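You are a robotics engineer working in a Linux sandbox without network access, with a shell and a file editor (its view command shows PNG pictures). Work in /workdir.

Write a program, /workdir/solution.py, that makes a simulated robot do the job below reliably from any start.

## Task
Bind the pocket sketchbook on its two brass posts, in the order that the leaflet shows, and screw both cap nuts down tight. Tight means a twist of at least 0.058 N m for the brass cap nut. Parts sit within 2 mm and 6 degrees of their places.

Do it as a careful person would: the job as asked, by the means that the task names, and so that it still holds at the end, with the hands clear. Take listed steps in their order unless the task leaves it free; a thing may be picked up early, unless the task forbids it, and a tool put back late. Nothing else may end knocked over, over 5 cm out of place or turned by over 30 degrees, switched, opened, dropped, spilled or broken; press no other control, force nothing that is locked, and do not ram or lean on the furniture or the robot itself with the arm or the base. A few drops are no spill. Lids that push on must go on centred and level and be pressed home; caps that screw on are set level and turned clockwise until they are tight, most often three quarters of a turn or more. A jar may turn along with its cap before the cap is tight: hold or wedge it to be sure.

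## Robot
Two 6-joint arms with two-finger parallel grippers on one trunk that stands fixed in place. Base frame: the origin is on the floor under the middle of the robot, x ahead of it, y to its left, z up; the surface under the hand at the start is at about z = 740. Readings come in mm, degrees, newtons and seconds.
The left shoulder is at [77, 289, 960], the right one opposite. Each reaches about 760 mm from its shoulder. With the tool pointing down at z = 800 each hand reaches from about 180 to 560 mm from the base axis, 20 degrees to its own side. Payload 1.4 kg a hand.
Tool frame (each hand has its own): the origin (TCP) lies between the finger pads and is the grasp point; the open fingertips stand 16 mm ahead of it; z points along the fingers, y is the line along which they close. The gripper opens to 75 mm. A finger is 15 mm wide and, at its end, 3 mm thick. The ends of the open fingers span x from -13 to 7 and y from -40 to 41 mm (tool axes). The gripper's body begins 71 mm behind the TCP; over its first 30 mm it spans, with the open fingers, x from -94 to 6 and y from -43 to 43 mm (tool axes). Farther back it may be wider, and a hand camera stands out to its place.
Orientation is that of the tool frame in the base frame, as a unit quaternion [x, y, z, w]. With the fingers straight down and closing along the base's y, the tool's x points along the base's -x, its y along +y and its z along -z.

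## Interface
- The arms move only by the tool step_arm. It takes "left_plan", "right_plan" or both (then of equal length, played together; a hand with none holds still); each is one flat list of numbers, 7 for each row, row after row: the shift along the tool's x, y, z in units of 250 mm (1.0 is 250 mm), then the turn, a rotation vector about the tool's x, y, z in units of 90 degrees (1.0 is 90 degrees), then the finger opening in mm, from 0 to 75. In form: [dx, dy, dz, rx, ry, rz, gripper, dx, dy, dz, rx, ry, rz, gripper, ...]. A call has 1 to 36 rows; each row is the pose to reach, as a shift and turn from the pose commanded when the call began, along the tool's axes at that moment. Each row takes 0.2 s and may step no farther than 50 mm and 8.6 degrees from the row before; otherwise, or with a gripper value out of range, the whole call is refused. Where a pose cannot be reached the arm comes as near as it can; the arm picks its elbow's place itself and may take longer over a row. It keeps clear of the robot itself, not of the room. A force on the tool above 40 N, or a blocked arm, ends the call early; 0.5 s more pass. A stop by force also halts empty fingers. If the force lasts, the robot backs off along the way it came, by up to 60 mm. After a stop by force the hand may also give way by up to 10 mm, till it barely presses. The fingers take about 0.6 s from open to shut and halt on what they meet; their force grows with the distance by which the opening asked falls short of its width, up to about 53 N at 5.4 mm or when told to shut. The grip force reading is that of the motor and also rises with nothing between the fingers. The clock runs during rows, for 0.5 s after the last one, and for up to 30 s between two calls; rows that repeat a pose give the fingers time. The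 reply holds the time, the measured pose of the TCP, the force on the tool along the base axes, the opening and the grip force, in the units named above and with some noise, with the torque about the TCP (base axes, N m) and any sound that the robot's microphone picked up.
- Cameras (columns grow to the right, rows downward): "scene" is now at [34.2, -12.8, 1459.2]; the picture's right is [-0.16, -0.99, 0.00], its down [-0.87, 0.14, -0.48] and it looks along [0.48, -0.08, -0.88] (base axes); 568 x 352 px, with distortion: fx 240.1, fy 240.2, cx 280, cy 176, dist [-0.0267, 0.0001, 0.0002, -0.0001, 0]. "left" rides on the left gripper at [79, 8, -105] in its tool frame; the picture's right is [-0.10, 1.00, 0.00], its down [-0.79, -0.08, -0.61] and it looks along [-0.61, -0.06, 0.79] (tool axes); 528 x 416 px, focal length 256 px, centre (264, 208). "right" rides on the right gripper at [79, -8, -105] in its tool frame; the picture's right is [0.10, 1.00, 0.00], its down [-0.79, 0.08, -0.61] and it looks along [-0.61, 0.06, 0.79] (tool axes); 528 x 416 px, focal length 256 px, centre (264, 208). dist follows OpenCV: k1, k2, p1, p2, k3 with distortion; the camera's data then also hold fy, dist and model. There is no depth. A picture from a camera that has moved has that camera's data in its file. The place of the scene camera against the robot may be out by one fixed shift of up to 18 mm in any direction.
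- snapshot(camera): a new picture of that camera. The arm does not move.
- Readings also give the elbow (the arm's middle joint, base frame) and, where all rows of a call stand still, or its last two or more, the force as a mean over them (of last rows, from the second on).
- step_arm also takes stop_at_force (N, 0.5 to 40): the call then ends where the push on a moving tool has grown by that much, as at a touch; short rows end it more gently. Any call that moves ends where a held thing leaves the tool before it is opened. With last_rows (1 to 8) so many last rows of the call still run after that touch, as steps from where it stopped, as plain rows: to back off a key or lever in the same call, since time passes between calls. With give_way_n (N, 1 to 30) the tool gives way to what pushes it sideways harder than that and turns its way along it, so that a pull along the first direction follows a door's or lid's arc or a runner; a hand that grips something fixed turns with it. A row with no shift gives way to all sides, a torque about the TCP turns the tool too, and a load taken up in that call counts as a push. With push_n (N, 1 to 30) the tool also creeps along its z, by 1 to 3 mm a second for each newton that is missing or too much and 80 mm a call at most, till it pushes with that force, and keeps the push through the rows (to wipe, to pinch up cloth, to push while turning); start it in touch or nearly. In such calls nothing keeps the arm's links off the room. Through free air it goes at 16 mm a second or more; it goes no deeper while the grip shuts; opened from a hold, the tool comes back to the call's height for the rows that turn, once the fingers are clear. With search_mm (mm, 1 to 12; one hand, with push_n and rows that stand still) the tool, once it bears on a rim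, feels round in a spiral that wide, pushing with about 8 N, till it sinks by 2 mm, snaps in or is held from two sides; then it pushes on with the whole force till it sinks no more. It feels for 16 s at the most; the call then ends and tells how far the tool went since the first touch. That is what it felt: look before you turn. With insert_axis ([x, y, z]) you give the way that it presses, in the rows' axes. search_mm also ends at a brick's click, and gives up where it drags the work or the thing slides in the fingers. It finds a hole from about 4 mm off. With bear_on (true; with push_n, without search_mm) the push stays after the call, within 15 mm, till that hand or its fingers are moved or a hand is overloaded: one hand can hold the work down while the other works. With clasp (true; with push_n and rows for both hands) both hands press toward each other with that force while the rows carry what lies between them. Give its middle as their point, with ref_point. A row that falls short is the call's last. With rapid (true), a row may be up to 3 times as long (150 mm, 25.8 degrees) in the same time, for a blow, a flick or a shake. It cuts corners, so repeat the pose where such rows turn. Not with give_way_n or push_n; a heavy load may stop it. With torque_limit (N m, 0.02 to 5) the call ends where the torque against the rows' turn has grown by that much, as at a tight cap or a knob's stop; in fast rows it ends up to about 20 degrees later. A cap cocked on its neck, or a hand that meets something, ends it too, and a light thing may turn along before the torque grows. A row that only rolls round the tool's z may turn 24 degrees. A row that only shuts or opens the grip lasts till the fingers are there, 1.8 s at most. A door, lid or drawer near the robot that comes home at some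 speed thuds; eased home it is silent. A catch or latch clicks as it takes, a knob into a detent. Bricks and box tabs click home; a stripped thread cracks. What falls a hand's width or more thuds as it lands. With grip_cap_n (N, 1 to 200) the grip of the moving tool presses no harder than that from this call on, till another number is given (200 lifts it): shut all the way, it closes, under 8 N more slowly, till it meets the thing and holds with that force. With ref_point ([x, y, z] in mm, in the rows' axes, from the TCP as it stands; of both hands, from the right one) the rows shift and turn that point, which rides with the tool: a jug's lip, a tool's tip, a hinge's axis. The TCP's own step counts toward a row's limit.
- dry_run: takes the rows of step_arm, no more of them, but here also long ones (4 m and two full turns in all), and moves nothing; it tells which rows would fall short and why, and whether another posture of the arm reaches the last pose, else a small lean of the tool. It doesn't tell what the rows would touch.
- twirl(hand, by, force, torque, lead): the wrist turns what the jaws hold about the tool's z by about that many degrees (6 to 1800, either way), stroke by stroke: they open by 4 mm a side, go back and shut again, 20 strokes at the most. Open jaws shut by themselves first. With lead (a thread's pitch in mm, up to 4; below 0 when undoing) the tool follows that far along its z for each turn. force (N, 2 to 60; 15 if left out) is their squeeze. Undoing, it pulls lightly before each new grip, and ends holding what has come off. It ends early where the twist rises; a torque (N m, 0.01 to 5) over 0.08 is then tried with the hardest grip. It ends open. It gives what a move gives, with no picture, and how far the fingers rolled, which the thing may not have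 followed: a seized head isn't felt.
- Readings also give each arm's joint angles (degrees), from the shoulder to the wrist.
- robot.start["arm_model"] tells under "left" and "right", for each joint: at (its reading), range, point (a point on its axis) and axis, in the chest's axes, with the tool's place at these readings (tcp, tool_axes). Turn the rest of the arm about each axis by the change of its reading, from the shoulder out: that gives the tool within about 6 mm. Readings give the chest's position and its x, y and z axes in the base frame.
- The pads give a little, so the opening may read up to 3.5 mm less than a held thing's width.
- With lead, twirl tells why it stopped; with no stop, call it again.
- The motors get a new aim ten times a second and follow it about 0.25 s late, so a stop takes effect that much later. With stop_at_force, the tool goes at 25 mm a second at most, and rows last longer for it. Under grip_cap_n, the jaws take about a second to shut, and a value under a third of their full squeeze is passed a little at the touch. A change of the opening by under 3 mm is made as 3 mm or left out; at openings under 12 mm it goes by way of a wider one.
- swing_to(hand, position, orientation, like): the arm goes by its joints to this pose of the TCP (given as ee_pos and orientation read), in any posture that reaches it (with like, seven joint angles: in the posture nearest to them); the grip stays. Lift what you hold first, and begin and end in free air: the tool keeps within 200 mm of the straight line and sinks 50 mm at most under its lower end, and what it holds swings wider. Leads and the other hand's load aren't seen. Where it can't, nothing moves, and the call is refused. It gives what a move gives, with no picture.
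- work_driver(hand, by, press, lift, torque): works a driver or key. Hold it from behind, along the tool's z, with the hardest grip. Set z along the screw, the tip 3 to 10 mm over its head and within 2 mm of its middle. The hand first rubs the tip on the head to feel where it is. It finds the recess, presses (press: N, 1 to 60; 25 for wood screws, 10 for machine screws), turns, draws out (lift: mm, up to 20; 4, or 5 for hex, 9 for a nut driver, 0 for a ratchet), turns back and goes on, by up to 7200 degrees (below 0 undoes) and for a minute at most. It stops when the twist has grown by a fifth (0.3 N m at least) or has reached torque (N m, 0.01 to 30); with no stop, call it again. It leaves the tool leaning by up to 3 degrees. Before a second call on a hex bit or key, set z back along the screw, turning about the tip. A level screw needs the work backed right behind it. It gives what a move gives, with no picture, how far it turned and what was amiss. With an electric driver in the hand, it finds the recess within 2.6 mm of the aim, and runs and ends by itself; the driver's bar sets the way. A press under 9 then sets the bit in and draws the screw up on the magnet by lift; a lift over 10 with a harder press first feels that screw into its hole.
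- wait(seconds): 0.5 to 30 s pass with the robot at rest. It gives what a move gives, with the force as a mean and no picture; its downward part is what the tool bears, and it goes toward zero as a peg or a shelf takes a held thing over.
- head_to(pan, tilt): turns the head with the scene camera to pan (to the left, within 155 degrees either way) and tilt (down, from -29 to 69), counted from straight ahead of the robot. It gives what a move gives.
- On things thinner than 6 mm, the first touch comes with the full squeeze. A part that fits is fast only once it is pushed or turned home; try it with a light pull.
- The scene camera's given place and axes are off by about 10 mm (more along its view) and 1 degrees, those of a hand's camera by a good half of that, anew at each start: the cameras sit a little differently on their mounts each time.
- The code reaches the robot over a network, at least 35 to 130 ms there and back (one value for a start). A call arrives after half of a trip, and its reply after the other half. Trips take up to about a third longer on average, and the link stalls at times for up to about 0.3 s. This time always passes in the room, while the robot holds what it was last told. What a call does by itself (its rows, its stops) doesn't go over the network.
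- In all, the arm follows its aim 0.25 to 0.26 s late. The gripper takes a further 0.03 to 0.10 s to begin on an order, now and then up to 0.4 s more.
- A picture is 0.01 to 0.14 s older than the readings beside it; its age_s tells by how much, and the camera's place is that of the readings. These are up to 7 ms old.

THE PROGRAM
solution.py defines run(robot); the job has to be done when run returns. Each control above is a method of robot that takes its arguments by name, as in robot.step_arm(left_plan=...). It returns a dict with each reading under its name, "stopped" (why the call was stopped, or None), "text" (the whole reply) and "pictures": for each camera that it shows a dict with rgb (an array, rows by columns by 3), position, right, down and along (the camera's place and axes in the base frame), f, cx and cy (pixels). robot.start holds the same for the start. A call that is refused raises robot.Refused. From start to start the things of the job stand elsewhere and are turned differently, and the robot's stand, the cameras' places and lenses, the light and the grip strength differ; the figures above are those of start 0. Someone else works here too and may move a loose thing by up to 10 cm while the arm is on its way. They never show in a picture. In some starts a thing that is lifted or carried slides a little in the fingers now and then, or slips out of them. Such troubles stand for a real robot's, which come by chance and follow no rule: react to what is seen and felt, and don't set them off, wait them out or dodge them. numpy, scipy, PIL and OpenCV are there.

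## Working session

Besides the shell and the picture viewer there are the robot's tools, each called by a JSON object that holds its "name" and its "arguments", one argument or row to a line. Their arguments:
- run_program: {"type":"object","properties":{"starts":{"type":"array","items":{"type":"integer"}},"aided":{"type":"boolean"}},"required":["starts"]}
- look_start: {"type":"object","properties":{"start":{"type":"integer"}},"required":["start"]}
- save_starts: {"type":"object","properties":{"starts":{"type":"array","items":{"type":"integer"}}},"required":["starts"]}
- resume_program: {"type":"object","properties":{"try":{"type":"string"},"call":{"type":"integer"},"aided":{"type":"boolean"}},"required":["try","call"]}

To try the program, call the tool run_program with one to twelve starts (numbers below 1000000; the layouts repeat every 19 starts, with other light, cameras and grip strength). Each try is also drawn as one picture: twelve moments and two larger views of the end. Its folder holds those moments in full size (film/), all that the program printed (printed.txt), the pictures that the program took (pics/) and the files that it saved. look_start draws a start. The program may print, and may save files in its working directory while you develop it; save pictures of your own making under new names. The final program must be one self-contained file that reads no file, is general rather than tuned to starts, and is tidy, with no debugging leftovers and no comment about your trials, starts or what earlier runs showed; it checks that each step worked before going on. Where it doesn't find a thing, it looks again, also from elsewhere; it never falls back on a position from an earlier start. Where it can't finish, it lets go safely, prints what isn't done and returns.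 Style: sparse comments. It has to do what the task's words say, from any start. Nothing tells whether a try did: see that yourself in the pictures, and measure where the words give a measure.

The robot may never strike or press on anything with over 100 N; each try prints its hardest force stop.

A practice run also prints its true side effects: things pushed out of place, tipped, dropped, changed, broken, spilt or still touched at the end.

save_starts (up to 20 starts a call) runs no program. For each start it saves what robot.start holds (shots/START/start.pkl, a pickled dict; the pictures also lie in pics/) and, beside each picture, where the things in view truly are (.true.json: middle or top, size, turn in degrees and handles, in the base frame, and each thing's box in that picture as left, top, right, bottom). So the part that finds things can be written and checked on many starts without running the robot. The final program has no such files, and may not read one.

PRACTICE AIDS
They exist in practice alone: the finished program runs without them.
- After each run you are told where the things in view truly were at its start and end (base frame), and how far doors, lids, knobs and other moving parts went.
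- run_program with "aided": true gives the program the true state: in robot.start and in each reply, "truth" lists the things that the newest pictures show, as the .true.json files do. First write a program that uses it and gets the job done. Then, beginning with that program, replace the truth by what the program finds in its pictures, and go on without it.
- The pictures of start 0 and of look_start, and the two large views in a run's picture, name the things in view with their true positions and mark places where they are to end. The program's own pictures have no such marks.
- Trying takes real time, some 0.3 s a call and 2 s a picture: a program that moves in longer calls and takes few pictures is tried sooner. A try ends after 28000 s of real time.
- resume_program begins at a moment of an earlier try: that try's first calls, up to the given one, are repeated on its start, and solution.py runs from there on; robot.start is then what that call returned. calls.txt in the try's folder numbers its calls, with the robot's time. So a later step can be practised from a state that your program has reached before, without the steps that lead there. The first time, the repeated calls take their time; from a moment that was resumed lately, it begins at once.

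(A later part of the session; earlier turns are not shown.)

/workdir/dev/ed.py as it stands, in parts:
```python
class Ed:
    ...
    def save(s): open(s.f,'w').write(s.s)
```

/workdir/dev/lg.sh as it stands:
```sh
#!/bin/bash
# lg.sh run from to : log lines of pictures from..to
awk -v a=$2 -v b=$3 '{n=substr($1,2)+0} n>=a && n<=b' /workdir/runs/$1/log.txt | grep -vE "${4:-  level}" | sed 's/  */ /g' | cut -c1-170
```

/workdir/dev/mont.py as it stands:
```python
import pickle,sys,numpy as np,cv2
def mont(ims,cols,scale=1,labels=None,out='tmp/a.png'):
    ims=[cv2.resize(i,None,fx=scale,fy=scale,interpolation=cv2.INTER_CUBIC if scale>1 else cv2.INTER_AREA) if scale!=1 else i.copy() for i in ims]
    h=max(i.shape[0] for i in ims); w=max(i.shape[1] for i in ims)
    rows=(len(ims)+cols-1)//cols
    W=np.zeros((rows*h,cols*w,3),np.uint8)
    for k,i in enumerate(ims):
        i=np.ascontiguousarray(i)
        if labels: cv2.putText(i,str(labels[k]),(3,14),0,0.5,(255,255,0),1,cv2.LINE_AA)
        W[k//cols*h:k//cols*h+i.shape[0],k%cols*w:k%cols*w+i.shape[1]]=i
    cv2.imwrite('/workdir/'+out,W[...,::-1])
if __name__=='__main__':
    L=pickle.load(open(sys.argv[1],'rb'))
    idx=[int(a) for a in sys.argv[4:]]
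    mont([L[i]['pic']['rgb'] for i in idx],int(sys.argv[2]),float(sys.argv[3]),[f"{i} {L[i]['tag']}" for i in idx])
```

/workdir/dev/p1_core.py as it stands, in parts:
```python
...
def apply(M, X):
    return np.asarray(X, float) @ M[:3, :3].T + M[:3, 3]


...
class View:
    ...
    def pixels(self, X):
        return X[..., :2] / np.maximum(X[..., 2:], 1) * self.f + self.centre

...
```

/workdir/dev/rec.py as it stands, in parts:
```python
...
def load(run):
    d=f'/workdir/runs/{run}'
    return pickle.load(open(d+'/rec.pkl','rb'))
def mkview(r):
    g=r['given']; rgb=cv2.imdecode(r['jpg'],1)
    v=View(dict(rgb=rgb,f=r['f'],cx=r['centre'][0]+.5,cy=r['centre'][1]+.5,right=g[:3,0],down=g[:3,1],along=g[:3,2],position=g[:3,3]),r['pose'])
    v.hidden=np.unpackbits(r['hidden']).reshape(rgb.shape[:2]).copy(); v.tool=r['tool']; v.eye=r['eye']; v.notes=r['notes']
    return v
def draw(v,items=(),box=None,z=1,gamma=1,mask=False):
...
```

View /workdir/tmp/a.png

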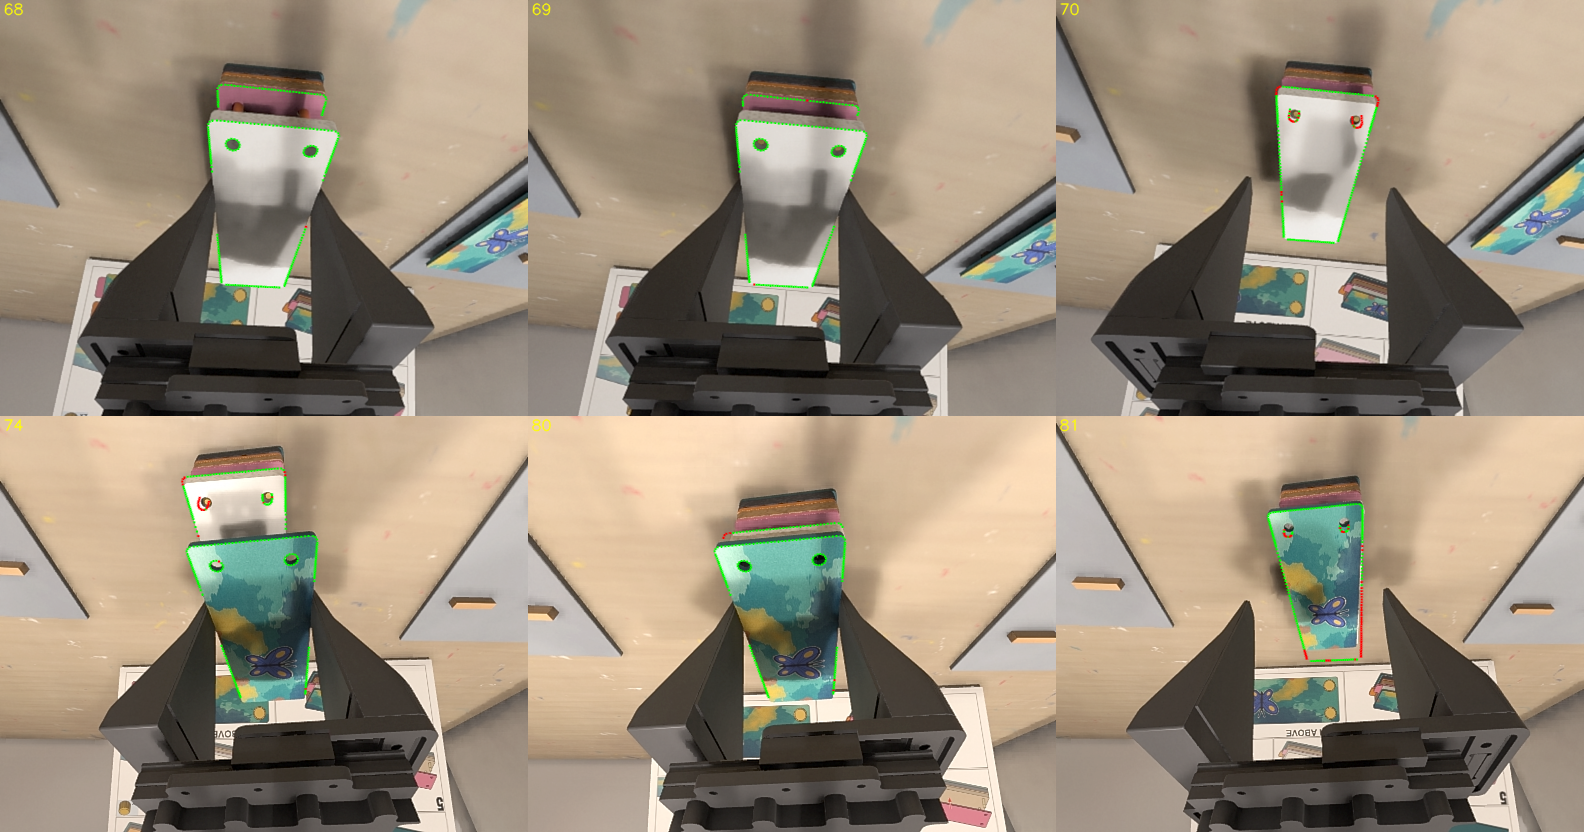

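```bash
cd /workdir && sed -n '/def lower/,/def stack_next/p' dev/old/p5_b.py; sed -n '/def thread/,/def stack_next/p' dev/old/p5_binder.py | tail -40
```

```text
    def lower(self, arm, place, aside, nudges, depth):
        """Bring the load over the post tips, to this place in the book's frame, and down on them by this depth.
        Gives the gap reached and the tool's pose for a gap."""
        table, load = self.table, arm.load
        top, height = table.stack[-1], POST_TOP - table.height()
        book, seat, nudge = table.book(), np.eye(4), 0

        def goal(gap):
            return book @ place @ shift(nudge, 0, height + gap + load.thick)

        def over(gap, x=0):
            return goal(gap) @ shift(x) @ inv(arm.eye @ arm.held)

        def track():
            nonlocal book
            view, hidden = self.look_at_book(arm)
            M = inv(view.pose) @ book @ seat
            hidden = hide_posts(view, M, height, self.hide_nuts(view, M, hidden))
            spread = (1.2, 1.5, .5, .15, .15, .5)
            fits = [view.fit(M, top.outline, 4, spread, hidden=hidden, plain=3)]
            if share(fits[0][1]) < .92:
                fits += [view.fit(M @ shift(*d), top.outline, 4, spread, hidden=hidden, plain=3)
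                         for d in ((0, -2.5), (0, 2.5), (-1.5, -2), (1.5, -2), (-1.5, 2), (1.5, 2))]
            M, found = max(fits, key=lambda f: np.nansum(f[1]) - 2 * np.sum(f[1] == 0))
            NOTE(view, 'top', M=M, rows=top.outline, found=found)  # dev
            _d = twist(inv(book @ seat) @ view.pose @ M)[[0, 1, 2, 5]]  # dev
            book = view.pose @ M @ inv(seat)
            LOG('track', share(found), int(np.isfinite(found).sum()), _d, 'E', twist(inv(goal(0)) @ view.pose @ arm.held), arm.read('wrist_force'))  # dev
            return twist(inv(goal(0)) @ view.pose @ arm.held)

        tilt = 1.5 if height > 25 else .25
        self.travel(arm, arm.reachable(over(45, aside / 2)))
        book = self.find_book(arm, *self.look_at_book(arm), 30, tilt)
        for nudge in nudges:
            arm.stroke(over(8 if aside else 15, aside))
            view, hidden = self.look_at_book(arm)
            book = self.find_book(arm, view, hidden, 8, tilt)
            M = inv(view.pose) @ book
            hidden = self.hide_nuts(view, M, hidden)
            T = view.fit(M, top.outline, 2.5, (1, 1, .2, .1, .1, 1), hidden=hide_posts(view, M, height, hidden.copy()), plain=3)[0]
            P = view.fit(T, posts(height), 2.5, (.4, .4, .05, .05, .05, 1.2), hidden=hidden, plain=3)[0]
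            seat = untwist(np.clip(twist(inv(P) @ T), -PLAY, PLAY))
            book = view.pose @ T @ inv(seat)
            for k in range(6):
                arm.stroke(over(4.5))
                miss = track()
                if norm(miss[:2]) + .3 * abs(miss[5]) < (1.2 if k else .5) and abs(miss[2] - 4.5) < 2 and norm(miss[3:5]) < 1.5:
                    break
            arm.plunge(over(4.5), 10.5)
            gap = track()[2]
            table.put(top, book)
            if gap < -depth:
                return gap, over
            arm.stroke(over(8))
        raise Trouble(f'the {load.name} does not go on')

    def thread(self, arm):
        """Lower the held plate over both posts and lay it on the stack."""
        table, plate = self.table, arm.load
        gap, over = self.lower(arm, np.eye(4), 15, (0, 0, .7, -.7, 0), 2.5)
        rest = max(self.tips_below(arm), 0) + 4 - (POST_TOP - table.height())
        if gap > rest + 1:
            arm.plunge(over(gap), gap - rest)
        LOG('release', self.tips_below(arm), twist(inv(over(rest)) @ arm.pose()), arm.read('wrist_force'))  # dev
        table.stack.append(plate)
        del table.places[plate]
        self.let_go(arm)
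        self.find_book(arm, *self.look_at_book(arm), 24, 1.5)

    def stack_next(self):
            LOG('track', share(found), int(np.isfinite(found).sum()), twist(inv(book @ seat) @ view.pose @ M)[[0, 1, 2, 5]], 'E', twist(inv(M @ inv(seat) @ shift(z=height + plate.thick)) @ arm.held), arm.read('wrist_force'))  # dev
            book = view.pose @ M @ inv(seat)
            return twist(inv(book @ shift(z=height + plate.thick)) @ view.pose @ arm.held)

        self.travel(arm, over(45, 8))
        view, hidden = look()
        book = self.find_book(arm, view, hidden, 30)
        for _ in range(5):
            arm.stroke(over(8, 15))
            view, hidden = look()
            book = self.find_book(arm, view, hidden, 8)
            M = inv(view.pose) @ book
            T = view.fit(M, top.outline, 2.5, (1, 1, .2, .1, .1, 1), hidden=hide_posts(view, M, height, hidden.copy()), plain=3)[0]
            P = view.fit(T, posts(height), 2.5, (.4, .4, .05, .05, .05, 1.2), hidden=hidden, plain=3)[0]
            seat = untwist(np.clip(twist(inv(P) @ T), -PLAY, PLAY))
            book = view.pose @ T @ inv(seat)
            for k in range(6):
                arm.stroke(over(4.5))
                miss = track()
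                if norm(miss[:2]) + .3 * abs(miss[5]) < (1.2 if k else .5) and abs(miss[2] - 4.5) < 2 and norm(miss[3:5]) < 1.5:
                    break
            arm.plunge(over(4.5), 10.5)
            gap = track()[2]
            if gap < -2.5:
                break
            arm.go(shift(z=12) @ arm.pose(), 5, 8)
        else:
            raise Trouble(f'the {plate.name} does not go over the posts')
        rest = max(self.tips_below(arm), 0) + 4 - height
        if gap > rest + 1:
            arm.plunge(over(gap), gap - rest)
        LOG('release', self.tips_below(arm), twist(inv(over(rest)) @ arm.pose()), arm.read('wrist_force'))  # dev
        table.put(top, book)
        self.let_go(arm)
        table.stack.append(plate)
        del table.places[plate]
        view = arm.look()
        self.find_book(arm, view, view.hidden, 24)

    def stack_next(self):
```

```bash
cd /workdir && grep -n "book " runs/033_start5/log.txt | head -8 | cut -c1-100; python3 - <<'E'
import sys; sys.path.insert(0,'dev')
from rec import *
R=load('033_start5')
ims=[];idx=[]
for i in (18,19,32,40,41,50,64):
    v=mkview(R[i]); n=[k for t,k in v.notes if t=='book']
    if not n: continue
    M=n[0]['M']; 
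    for s in (-1,1):
        u=v.pixels(apply(M,(0,s*17,12))).astype(int)
        ims.append(draw(v,[],(u[0]-22,u[1]-30,u[0]+22,u[1]+30),7,.8)); idx.append(i)
mont(ims,5,1,idx)
E
```

```text
38:p18 c54 book 0.96 0.98 0.94 1 [ 3.26  8.5   1.66  0.56 -0.39  0.65]
40:p19 c56 book 0.97 0.97 0.97 1 [ 0.66 -0.05  0.04  0.3   0.71 -0.08]
46:p23 c66 book 0.93 0.97 0.86 1 [-2.21  1.14  0.78 -0.68  0.16  0.06]
56:p27 c82 book 0.9 0.97 0.79 1 [-2.63 -8.83  2.16 -0.14  0.03 -0.69]
58:p28 c84 book 0.92 0.98 0.85 1 [-0.11 -0.82 -0.15 -0.73  1.04 -0.34]
63:p32 c93 book 0.97 0.99 0.95 1 [ 0.52  0.52 -0.2  -0.43  0.16 -0.13]
69:p36 c103 book 0.95 1.0 0.87 1 [ 0.16  0.04  0.37 -0.78 -0.35 -0.42]
79:p40 c118 book 0.95 1.0 0.89 1 [ 0.8   0.16 -0.94 -1.12 -0.03 -0.17]
```

View /workdir/tmp/a.png

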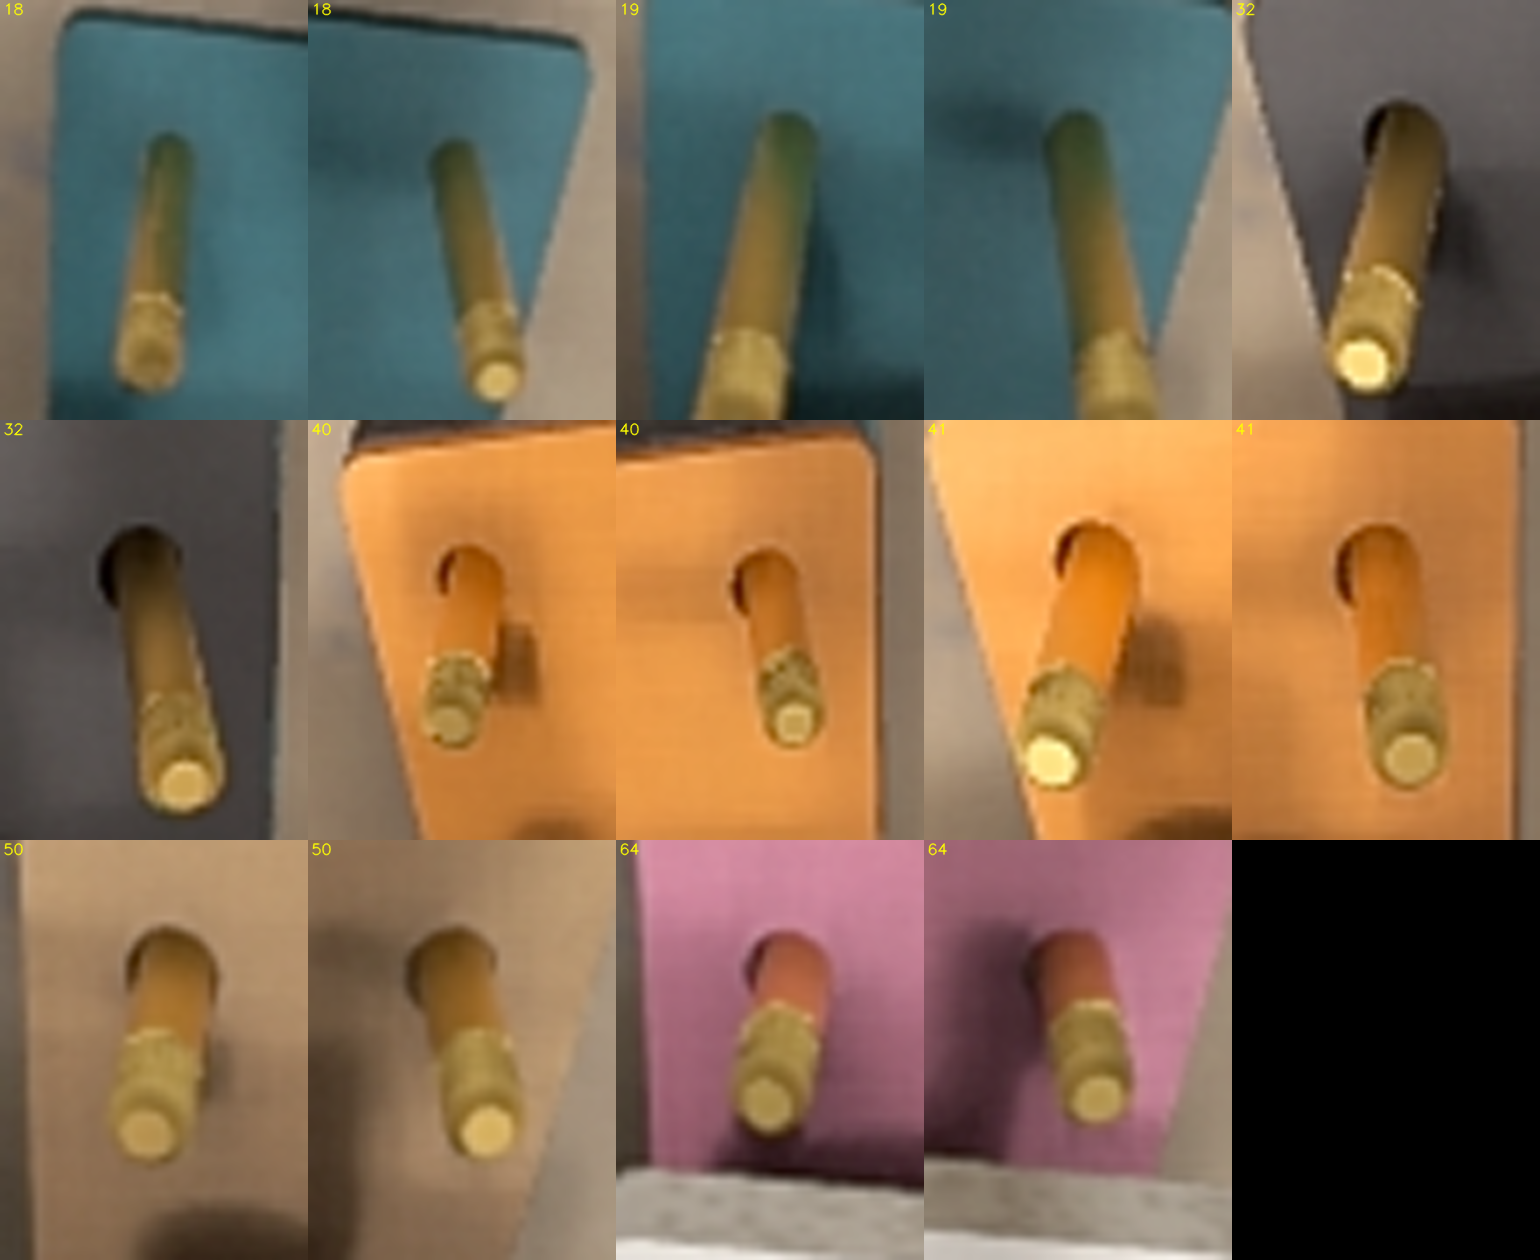

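```bash
cd /workdir; for s in 8 12 3 9; do echo "== $s"; grep -n -A1 -E "TROUBLE|HALT" runs/033_start$s/log.txt | cut -c1-220 | head -24; done
```

```text
== 8
39:p18 c53 TROUBLE the book is not where it was
40-p18 c53 find_book < lower < thread < stack_next < next_step < run
--
58:p31 c90 TROUBLE the book is not where it was
59-p31 c90 find_book < lower < thread < stack_next < next_step < run
--
77:p44 c127 TROUBLE the book is not where it was
78-p44 c127 find_book < lower < thread < stack_next < next_step < run
--
96:p57 c165 TROUBLE the book is not where it was
97-p57 c165 find_book < lower < thread < stack_next < next_step < run
--
115:p70 c202 TROUBLE the book is not where it was
116-p70 c202 find_book < lower < thread < stack_next < next_step < run
117:p70 c202   HALT stopped in row 6 (right hand): the held thing left the tool; the commanded pose is now the measured one [75.  53.4] [75.  34.5]
== 12
31:p14 c41   HALT row 8 (row 8: joint 4 at its end (1 is at the shoulder); short by 3.0 mm and 6.0 degrees) [74.9 74.9] [74.9 74.9]
32:p14 c41   HALT row 4 (row 4: joint 4 at its end (1 is at the shoulder); short by 3.0 mm and 5.0 degrees) [74.9 74.9] [74.9 74.9]
33:p14 c41   HALT row 4 (row 4: joint 4 at its end (1 is at the shoulder); short by 3.0 mm and 5.0 degrees) [74.9 74.9] [74.9 74.9]
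34:p14 c41 TROUBLE the left arm does not reach its goal
35-p14 c41 go < travel < pick < relocate < stack_next < next_step < run
--
82:p39 c120   HALT stopped in row 11 (left hand): the held thing left the tool; the commanded pose is now the measured one [53.3 74.9] [10.1 74.9]
83:p39 c120 TROUBLE the left arm was stopped: stopped in row 11 (left hand): the held thing left the tool; the commanded pose is now the measured one
84-p39 c120 go < travel < lower < thread < stack_next < next_step < run
--
148:p77 c229 TROUBLE the right arm does not reach its goal
149-p77 c229 go < travel < pick < relocate < stack_next < next_step < run
--
156:p85 c250 TROUBLE the right arm does not reach its goal
157-p85 c250 go < travel < pick < relocate < stack_next < next_step < run
--
164:p93 c271 TROUBLE the right arm does not reach its goal
165-p93 c271 go < travel < pick < relocate < stack_next < next_step < run
== 3
33:p16 c42 TROUBLE the black page block is not where it was
34-p16 c42 see < pick < relocate < stack_next < next_step < run
--
265:p127 c370   HALT stopped in row 6 (left hand): the force on the tool passed its limit at 43 N (the readings are from after the stop); the commanded pose is now the measured one [74.8 75.1] [74.8 75.1]
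266-p127 c370 clamp 55.1 [  0.39   0.92 -18.63  -0.05   0.9   -1.01] [-0.6, 0.7, -0.5]
--
268:p128 c378 TROUBLE the book is not where it was
269-p128 c378 find_book < approach < screw_down < tighten < next_step < run
== 9
73:p34 c99   HALT stopped in row 6 (left hand): the held thing left the tool; the commanded pose is now the measured one [53.4 75. ] [11.8 75. ]
74:p34 c99 TROUBLE the left arm was stopped: stopped in row 6 (left hand): the held thing left the tool; the commanded pose is now the measured one
75-p34 c99 go < pick < stack_next < next_step < run
--
186:p103 c290   HALT stopped in row 5 (left hand): the held thing left the tool; the commanded pose is now the measured one [55.2 75. ] [14. 75.]
187:p103 c290 TROUBLE the left arm was stopped: stopped in row 5 (left hand): the held thing left the tool; the commanded pose is now the measured one
188-p103 c290 go < rise < travel < lower < thread < stack_next < next_step < run
```

```bash
cd /workdir && dev/lg.sh 033_start8 8 40 | head -60
```

```text
p9 c20 found black page block [ 534. -362. 765.] 0.79
p9 c20 found pink divider [ 535. -278. 758.] 0.92
p9 c20 found orange divider [520. 308. 760.] 0.89
p9 c20 found back [522. 16. 744.] 0.92
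p9 c20 found white page block [ 535. -194. 765.] 0.88
p9 c20 found painted cover [506. 200. 756.] 0.81
p9 c20 found kraft page block [522. 392. 764.] 0.64
p9 c20 nuts 1.25@417,248 0.26@539,-469 0.16@435,307 0.09@364,506 0.08@258,369 0.07@275,-346
p9 c20 CKPT 20 t 41.0 00:19:13
p9 c20 relocate back 2.31 left 50.0 [ 0. -14. 0.] to [347.05 3.02 744. ] 10.0
p10 c23 see back 0.99 0.84 [ 2.06 -0.31 -3.08 -1.47 -0.96 -0.19]
p11 c25 see back 0.98 0.78 [ 2.07 1.33 -0.57 -0.29 -0.16 0.28]
p11 c25 down [ 0.92 -0.34 -1.25 0.12 -0.14 0.02] [-2.8, 1.1, 1.2]
p11 c25 width 54.9 27.1
p12 c31 held 0.96 [-0.16 -1.65 -0.45 -0. -0.02 0.06]
p14 c39 see back 0.99 0.93 [-1.93 -2.1 -0.66 -0.38 -0.27 -0.41]
p14 c39 CKPT 39 t 76.4 00:19:51
p15 c41 see black page block 0.99 0.8 [-0.42 -5.02 -8.88 -0.87 -1.32 0.1 ]
p16 c43 see black page block 0.98 1.02 [-0.75 -1.65 0.25 -0.37 -0.19 -0.24]
p16 c43 down [-0.52 0.33 0.29 0.06 -0.18 0. ] [-1.7, 0.5, -0.7]
p16 c43 width 53.4 28.0
p17 c48 held 0.96 [ 0.28 -0.28 0.16 -0.09 0.07 1.02]
p18 c53 book 0.43 0.27 0.66 5 [ 6.72 0.77 -1.9 1.17 -1.39 -3.69]
p18 c53 TROUBLE the book is not where it was
p18 c53 find_book < lower < thread < stack_next < next_step < run
p27 c78 found back [414. 14. 744.] 0.94
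p27 c78 found black page block [ 531. -361. 763.] 0.68
p27 c78 found pink divider [ 533. -278. 755.] 0.93
p27 c78 found orange divider [518. 309. 758.] 0.89
p27 c78 found white page block [ 533. -194. 762.] 0.87
p27 c78 found painted cover [506. 204. 756.] 0.87
p27 c78 found kraft page block [508. 392. 768.] 0.63
p27 c78 nuts 0.95@413,250 0.34@398,233 0.26@532,-467 0.16@436,313 0.10@246,370 0.07@358,508
p27 c78 CKPT 78 t 159.2 00:21:48
p28 c80 see black page block 0.99 0.96 [-0.07 -6.05 -9.02 -0.2 -0.11 -0.13]
p29 c82 see black page block 0.97 0.98 [-0.29 -0.5 -0.11 -0.07 -0.07 -0.09]
p29 c82 down [-0.83 -0.24 -0.62 0.03 -0.27 0.14] [-1.4, -0.1, -0.6]
p29 c82 width 53.4 28.5
p30 c87 held 0.97 [ 0.3 -1.9 -0.05 -0.23 0.06 0.72]
p31 c90 book 0.38 0.23 0.61 5 [ 7.33 -1.19 -0.07 2.18 -2.61 2.64]
p31 c90 TROUBLE the book is not where it was
p31 c90 find_book < lower < thread < stack_next < next_step < run
p40 c115 found back [414. 14. 744.] 0.94
p40 c115 found pink divider [ 533. -278. 755.] 0.91
p40 c115 found black page block [ 531. -362. 762.] 0.83
p40 c115 found orange divider [518. 308. 758.] 0.86
p40 c115 found painted cover [515. 225. 762.] 0.88
p40 c115 found white page block [ 533. -194. 762.] 0.88
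p40 c115 found kraft page block [520. 394. 763.] 0.63
p40 c115 nuts 0.94@412,249 0.33@399,234 0.25@533,-468 0.19@436,312 0.10@244,368 0.10@296,-86
p40 c115 CKPT 115 t 239.9 00:23:43
```

```bash
cd /workdir && python3 dev/rec.py 033_start8 3 1 14 18 31 && cp tmp/a.png tmp/b.png && python3 dev/rec.py 033_start12 3 1 13 14 39 76 77 && python3 -c "
from PIL import Image
a=Image.open('tmp/b.png');b=Image.open('tmp/a.png');c=Image.new('RGB',(a.width,a.height+b.height));c.paste(a,(0,0));c.paste(b,(0,a.height));c.save('tmp/a.png')"; dev/lg.sh 033_start12 9 15; dev/lg.sh 033_start12 36 40;  dev/lg.sh 033_start12 62 78
```

```text
p9 c20 found white page block [ 567. -245. 764.] 0.9
p9 c20 found pink divider [ 573. -329. 754.] 0.86
p9 c20 found orange divider [555. 250. 758.] 0.88
p9 c20 found painted cover [553. 164. 756.] 0.78
p9 c20 found back [568. -45. 742.] 0.93
p9 c20 found black page block [ 571. -415. 757.] 0.63
p9 c20 found kraft page block [563. 335. 762.] 0.75
p9 c20 nuts 1.01@394,211 0.54@517,-191 0.16@507,289 0.12@395,447 0.09@316,96 0.08@326,170
p9 c20 CKPT 20 t 42.6 00:21:26
p9 c20 relocate back 24.66 left 90.0 [ 46.59 -0. 173.87] to [400.65 -37.86 744. ] 50.0
p10 c24 see back 0.99 0.84 [ 3.01 -5.55 5.19 -0.4 0.16 0.69]
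p11 c26 see back 0.99 0.81 [-0.56 -1.43 1.08 -0.17 -0.12 0.1 ]
p11 c26 down [-1.53 -0.21 -1.68 0.08 -0.22 0.17] [-2.5, 1.4, 0.2]
p11 c26 width 54.7 29.4
p12 c32 held 0.97 [ 0.01 -0.21 -0.65 0.05 -0.03 -0.26]
p14 c41 see back 0.99 0.91 [-2.02 1.3 5.57 -0.16 1.32 -0.05]
p14 c41 CKPT 41 t 84.7 00:22:14
p14 c41 relocate back 2.72 left 50.0 [ 0. -6. 0.] to [377.05 3.02 744. ] 10.0
p14 c41 HALT row 8 (row 8: joint 4 at its end (1 is at the shoulder); short by 3.0 mm and 6.0 degrees) [74.9 74.9] [74.9 74.9]
p14 c41 HALT row 4 (row 4: joint 4 at its end (1 is at the shoulder); short by 3.0 mm and 5.0 degrees) [74.9 74.9] [74.9 74.9]
p14 c41 HALT row 4 (row 4: joint 4 at its end (1 is at the shoulder); short by 3.0 mm and 5.0 degrees) [74.9 74.9] [74.9 74.9]
p14 c41 TROUBLE the left arm does not reach its goal
p14 c41 go < travel < pick < relocate < stack_next < next_step < run
p36 c108 book 0.88 0.92 0.81 5 [-1.27 0.14 0.01 -0.88 0.15 -0.26]
p36 c108 CKPT 108 t 221.5 00:25:01
p37 c112 see orange divider 1.0 1.13 [ 2.34 4.84 0.87 0.3 0.25 -0.04]
p38 c114 see orange divider 1.0 1.13 [ 0.21 2.49 -0.26 -0.14 0.05 0.25]
p38 c114 down [-1.45 -1.63 0.66 0.28 -0.21 0.14] [-1.6, -0.4, 0.2]
p38 c114 width 53.3 28.3
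p39 c120 held 1.0 [ 0.24 -1.78 0.76 -0.28 0.28 0.67]
p39 c120 HALT stopped in row 11 (left hand): the held thing left the tool; the commanded pose is now the measured one [53.3 74.9] [10.1 74.9]
p39 c120 TROUBLE the left arm was stopped: stopped in row 11 (left hand): the held thing left the tool; the commanded pose is now the measured one
p39 c120 go < travel < lower < thread < stack_next < next_step < run
p62 c186 track 1.0 60 [0.09 0.18 0.59 0.1 ] E [-1.2 1.44 1.32 0.54 0.09 -0.41] [3.1, -3.1, -1.3]
p63 c188 track 1.0 64 [-0.41 -0.13 -0.36 -0.08] E [-0.83 0.65 2.91 0.17 -0.2 0. ] [-1.3, 1.5, -0.4]
p64 c190 track 1.0 55 [ 0.06 0. -0.01 -0.02] E [-0.46 0.03 -5.5 0.17 -0.02 -0.27] [-0.7, -0.2, 1.1]
p64 c190 release 2.93 [ 0.3 -0.2 0.42 -0.14 -0.02 0.22] [0.7, 0.7, 0.0]
p65 c194 book 0.93 0.98 0.85 1 [ 0.53 -0.4 0.11 0.03 -0.47 -0.22]
p65 c194 CKPT 194 t 383.9 00:28:11
p66 c196 see pink divider 0.98 1.09 [ 4.3 0.17 1.41 0.47 0.77 -0.07]
p67 c198 see pink divider 1.0 1.14 [ 0.61 -1.6 0.31 0.16 0.49 -0.17]
p67 c198 down [-0.63 0.35 -0.34 0.22 -0.22 -0.12] [-2.1, 0.2, 0.1]
p67 c198 width 53.3 28.7
p68 c205 held 0.8 [-0.33 0.7 0.17 4.49 0.41 -0.52]
p69 c211 held 0.96 [ 0.9 0.51 -0.18 -4.03 -0.19 0.03]
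p69 c211 book 0.67 0.76 0.54 5 [ -0.89 -18.32 -9.23 0. 0.06 1.48]
p70 c213 book 0.95 1.0 0.86 1 [ 0.24 -0.08 -0.13 0.19 0.18 -0.28]
p71 c215 track 0.92 50 [-0.03 -0.16 0.29 0.08] E [-2.03 -0.2 2.02 -0.45 0.1 0.26] [0.2, 0.1, 0.7]
p72 c217 track 0.83 59 [-2.8 0.11 -0.1 -0.06] E [ 2.16 0.04 2.39 -0.47 -0.07 0.18] [-1.4, 0.0, -0.3]
p73 c219 track 0.8 54 [-0.33 -0.06 -0.01 -0.19] E [-0.67 -0.27 1.83 -0.44 -0.02 0.14] [-0.2, -0.5, -0.6]
p74 c221 track 0.88 50 [ 2.69 -0.02 0.11 0.07] E [-2.79 0.42 2.98 -0.27 -0.32 -0.07] [0.5, 0.7, 0.3]
p75 c223 track 0.91 53 [ 0.27 -0.07 0.04 0.18] E [-0.82 0.33 2.7 -0.45 -0.24 -0.04] [-0.2, 0.7, 1.3]
p76 c225 track 0.89 47 [-0.09 0.03 -0. -0.02] E [ 0.45 -0.36 -6.57 -0.44 -0.2 -0.24] [-0.2, 0.7, 1.1]
p76 c225 release 5.02 [-1.41 -0.57 -4.07 0.52 -0.11 0.16] [0.3, 1.0, 4.2]
p77 c229 book 0.61 0.71 0.46 5 [-5.58 -0.34 7.39 -0.45 1.46 0.74]
p77 c229 CKPT 229 t 440.8 00:29:24
p77 c229 relocate white page block 1.72 right 90.0 [ 9.42 -0. 179.75] to [ 433.28 -233.53 754. ] -80.0
p77 c229 TROUBLE the right arm does not reach its goal
p77 c229 go < travel < pick < relocate < stack_next < next_step < run
```

View /workdir/tmp/a.png

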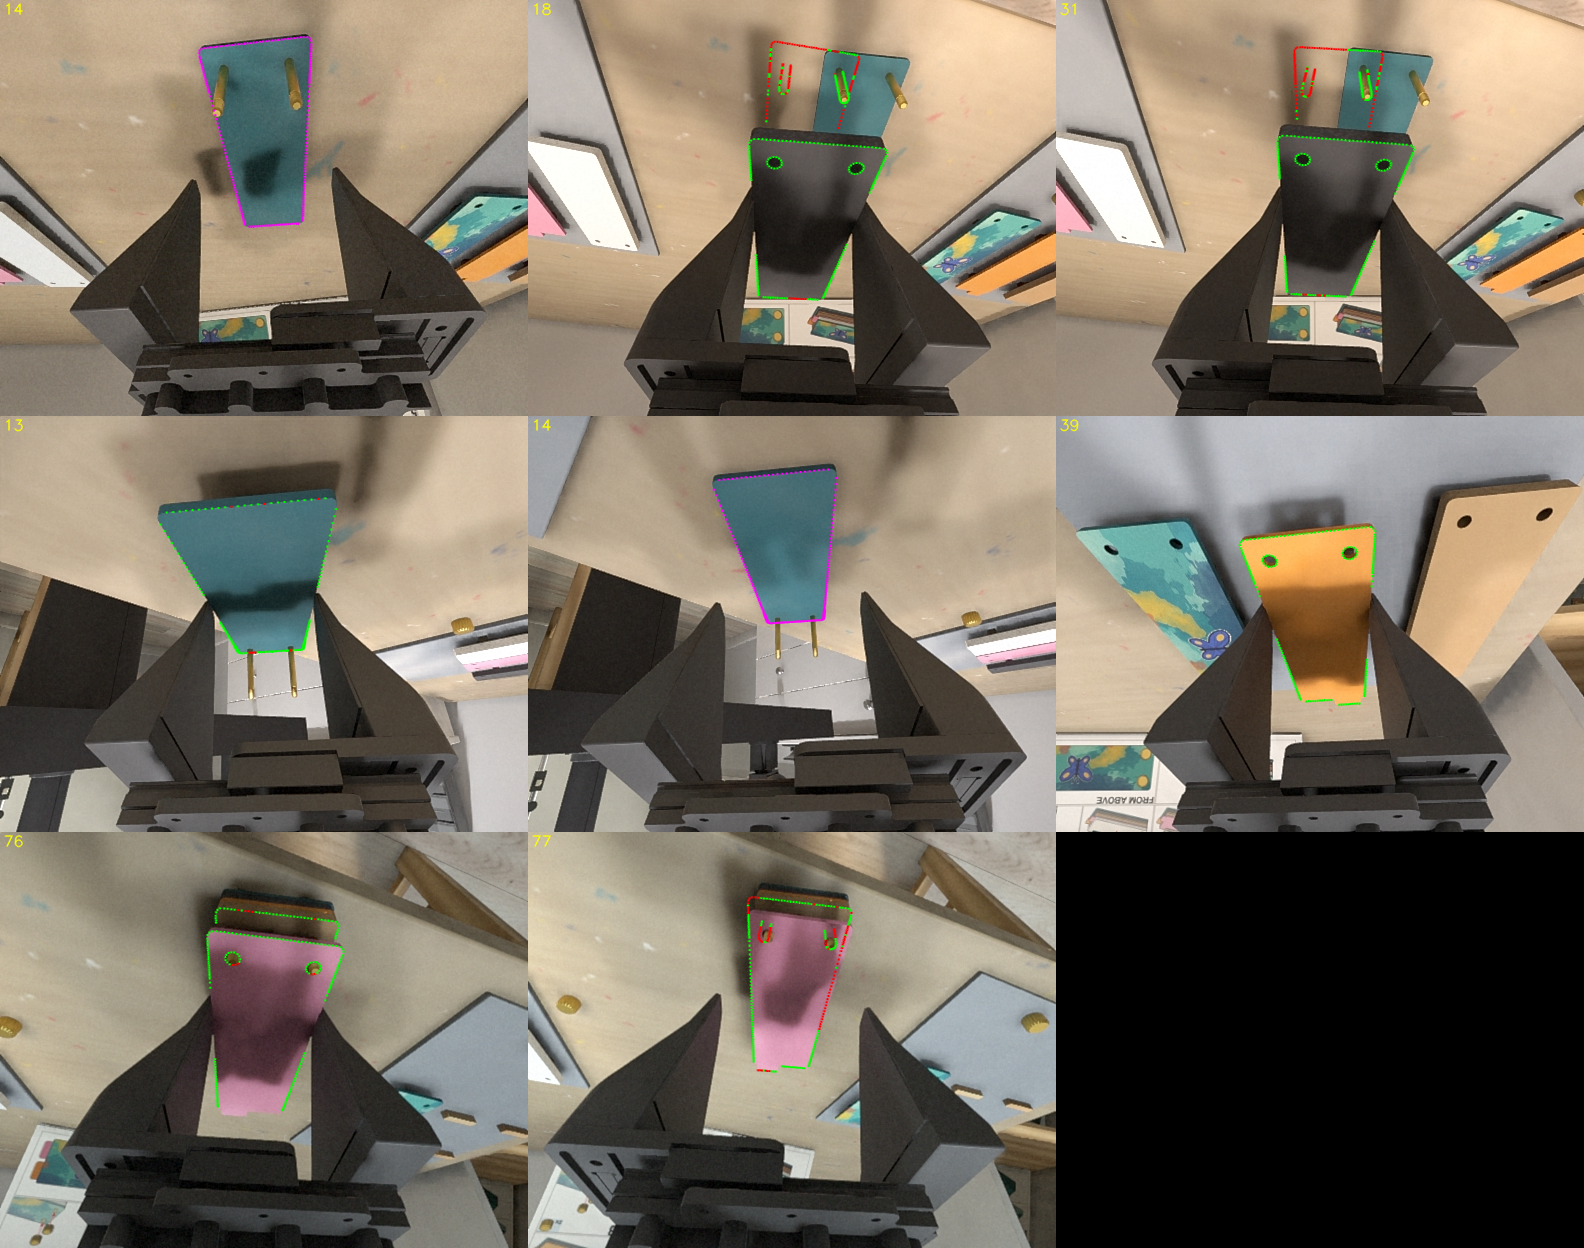

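```bash
cd /workdir && for s in 0 1 4 5 6 7 10 13; do echo "== $s"; grep -A1 -E "TROUBLE|HALT" runs/033_start$s/log.txt | grep -v '^--' | cut -c1-200 | head -16; done; dev/lg.sh 033_start3 118 129; dev/lg.sh 033_start3 14 17
```

```text
== 0
p59 c169   HALT row 9 (row 9: joint 4 at its end (1 is at the shoulder); short by 2.0 mm and 4.0 degrees) [75.1 75.1] [75.1 75.1]
p59 c169   HALT row 4 (row 4: joint 4 at its end (1 is at the shoulder); short by 3.0 mm and 5.0 degrees) [75.1 75.1] [75.1 75.1]
p59 c169   HALT row 4 (row 4: the arm can't take that pose from this posture; short by 3.0 mm and 5.0 degrees) [75.1 75.1] [75.1 75.1]
p59 c169 TROUBLE the right arm does not reach its goal
p59 c169 go < travel < pick < stack_next < next_step < run
p127 c382 TROUBLE the book is not where it was
p127 c382 find_book < approach < set_on < cap_next < next_step < run
p143 c436 TROUBLE the book is not where it was
p143 c436 find_book < approach < set_on < cap_next < next_step < run
p159 c489 TROUBLE the book is not where it was
p159 c489 find_book < approach < set_on < cap_next < next_step < run
p176 c545 TROUBLE the book is not where it was
p176 c545 find_book < approach < set_on < cap_next < next_step < run
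== 1
p115 c339 TROUBLE the book is not where it was
p115 c339 find_book < lower < set_on < cap_next < next_step < run
p140 c414 TROUBLE the left arm does not reach its goal
p140 c414 go < pick < relocate < tighten < next_step < run
p150 c444 TROUBLE the left arm does not reach its goal
p150 c444 go < pick < relocate < tighten < next_step < run
p160 c473 TROUBLE the left arm does not reach its goal
p160 c473 go < pick < relocate < tighten < next_step < run
p170 c501 TROUBLE the left arm does not reach its goal
p170 c501 go < pick < relocate < tighten < next_step < run
== 4
p131 c392 TROUBLE the nut is not on its post
p131 c392 twist_nut < screw_down < tighten < next_step < run
p250 c826 TROUBLE the fingers missed the nut
p250 c826 take_nut < cap_next < next_step < run
== 5
p116 c349 TROUBLE the left arm does not reach its goal
p116 c349 go < clamp < tighten < next_step < run
p132 c395 TROUBLE the book is not where it was
p132 c395 find_book < straddle < screw_down < tighten < next_step < run
p143 c429 TROUBLE the book is not where it was
p143 c429 find_book < approach < screw_down < tighten < next_step < run
p154 c462 TROUBLE the book is not where it was
p154 c462 find_book < approach < screw_down < tighten < next_step < run
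p165 c495 TROUBLE the book is not where it was
p165 c495 find_book < approach < screw_down < tighten < next_step < run
== 6
p123 c364 TROUBLE the book is not where it was
p123 c364 find_book < approach < set_on < cap_next < next_step < run
p139 c417 TROUBLE the book is not where it was
p139 c417 find_book < approach < set_on < cap_next < next_step < run
p155 c470 TROUBLE the book is not where it was
p155 c470 find_book < approach < set_on < cap_next < next_step < run
p171 c523 TROUBLE the book is not where it was
p171 c523 find_book < approach < set_on < cap_next < next_step < run
p187 c576 TROUBLE the book is not where it was
p187 c576 find_book < approach < set_on < cap_next < next_step < run
== 7
== 10
p115 c335 TROUBLE the book is not where it was
p115 c335 find_book < lower < set_on < cap_next < next_step < run
== 13
p11 c27 TROUBLE the left arm does not reach its goal
p11 c27 go < pick < relocate < stack_next < next_step < run
p60 c179 TROUBLE the book is not where it was
p60 c179 find_book < lower < thread < stack_next < next_step < run
p127 c363 TROUBLE the book is not where it was
p127 c363 find_book < lower < set_on < cap_next < next_step < run
p165 c482 TROUBLE the fingers missed the nut
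p165 c482 take_nut < cap_next < next_step < run
p185 c557   HALT row 2 (row 2: joint 4 at its end (1 is at the shoulder); short by 2.0 mm and 4.0 degrees) [74.5 74.9] [74.5 74.9]
p185 c557   HALT row 3 (row 3: joint 4 at its end (1 is at the shoulder); short by 2.0 mm and 5.0 degrees) [74.5 74.9] [74.5 74.9]
p185 c557   HALT row 3 (row 3: joint 4 at its end (1 is at the shoulder); short by 2.0 mm and 5.0 degrees) [74.5 74.9] [74.5 74.9]
p185 c557 TROUBLE the left arm does not reach its goal
p185 c557 go < travel < inspect < cap_next < next_step < run
p118 c329 held nut 1.0 22 [4.84 0.06 9.99] free [ 4.8 0.08 10.07]
p118 c329 book 0.95 0.94 0.95 1 [-0.29 -0.28 0.84 0.13 0.22 -0.15]
p119 c331 held nut 1.0 24 [4.84 0.1 9.99] free [5.15 0.07 9.47]
p119 c331 track 0.93 102 [-0.29 -0.15 0.04 0.01] E [-1.28 0.68 2.66 -0.16 -0.18 0.26] [0.3, 0.2, 1.2]
p120 c333 held nut 1.0 24 [4.82 0.12 9.99] free [5.26 0.12 9.2 ]
p120 c333 track 0.94 102 [0.2 0.09 0.02 0.04] E [-0.92 -0.2 2.84 -0.13 -0.11 0. ] [0.6, 0.4, 0.3]
p121 c335 held nut 1.0 22 [4.45 0.03 9.98] free [ 4.92 -0.04 9.16]
p121 c335 track 0.93 98 [-0.21 1.15 -0.05 -0.22] E [ 0.83 -0.69 -2.97 -0.25 -0.16 0.22] [-0.7, 0.0, 2.5]
p121 c335 twist [0.04] -0.44 17.3 [-2.2, 3.7, 0.5] [ 2.14 -0.21 -1.34]
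p122 c340 see painted cover 0.7 0.12 [ 2.85 0.61 1.35 0.79 1.25 -0.34]
p122 c340 CKPT 340 t 598.6 00:33:08
p122 c340 relocate back 0.1 right 70.0 [ 0. -6. 0.] to [351.98 7.05 744. ] 100.0
p123 c346 see painted cover 0.96 0.22 [134.03 1.53 -0.08 0.29 -0.55 179.72]
p124 c349 see painted cover 0.98 0.23 [137.83 -0.16 -0.66 0.3 -0.32 179.98]
p124 c349 down [ 1.63 1.54 -1.84 -0.25 0.23 -0.01] [-3.3, -2.2, 1.4]
p124 c349 width 55.1 29.8
p125 c363 see painted cover 0.75 0.43 [ 140.39 2.08 4.53 1.46 -0.04 -179.88]
p125 c363 CKPT 363 t 647.3 00:34:17
p126 c368 see painted cover 0.85 0.06 [ 0.04 -4.58 1.07 0.31 0.15 1.22]
p127 c370 see painted cover 0.78 0.08 [-47.59 6.4 -13.43 -0.29 1.12 0.83]
p127 c370 HALT stopped in row 6 (left hand): the force on the tool passed its limit at 43 N (the readings are from after the stop); the commanded pose is now the measured
p127 c370 clamp 55.1 [ 0.39 0.92 -18.63 -0.05 0.9 -1.01] [-0.6, 0.7, -0.5]
p128 c378 book 0.31 0.36 0.21 5 [ 25.85 -3.87 -15.09 2.27 0.53 0.81]
p128 c378 TROUBLE the book is not where it was
p128 c378 find_book < approach < screw_down < tighten < next_step < run
p15 c39 see back 0.99 0.91 [-2.7 -0.07 0.13 -0.05 -0.04 -0.08]
p15 c39 CKPT 39 t 78.1 00:22:07
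p15 c39 relocate black page block 0.38 left 70.0 [ 9.42 -0. 179.75] to [288.09 -48.43 748. ] 110.0
p16 c42 see black page block 0.18 0.09 [ 155.24 19.17 1.12 -1.28 0.01 -178.37]
p16 c42 TROUBLE the black page block is not where it was
p16 c42 see < pick < relocate < stack_next < next_step < run
```

```bash
cd /workdir && python3 dev/rec.py 033_start3 3 1 15 16 124 126 127 128
```

```text
(no output)
```

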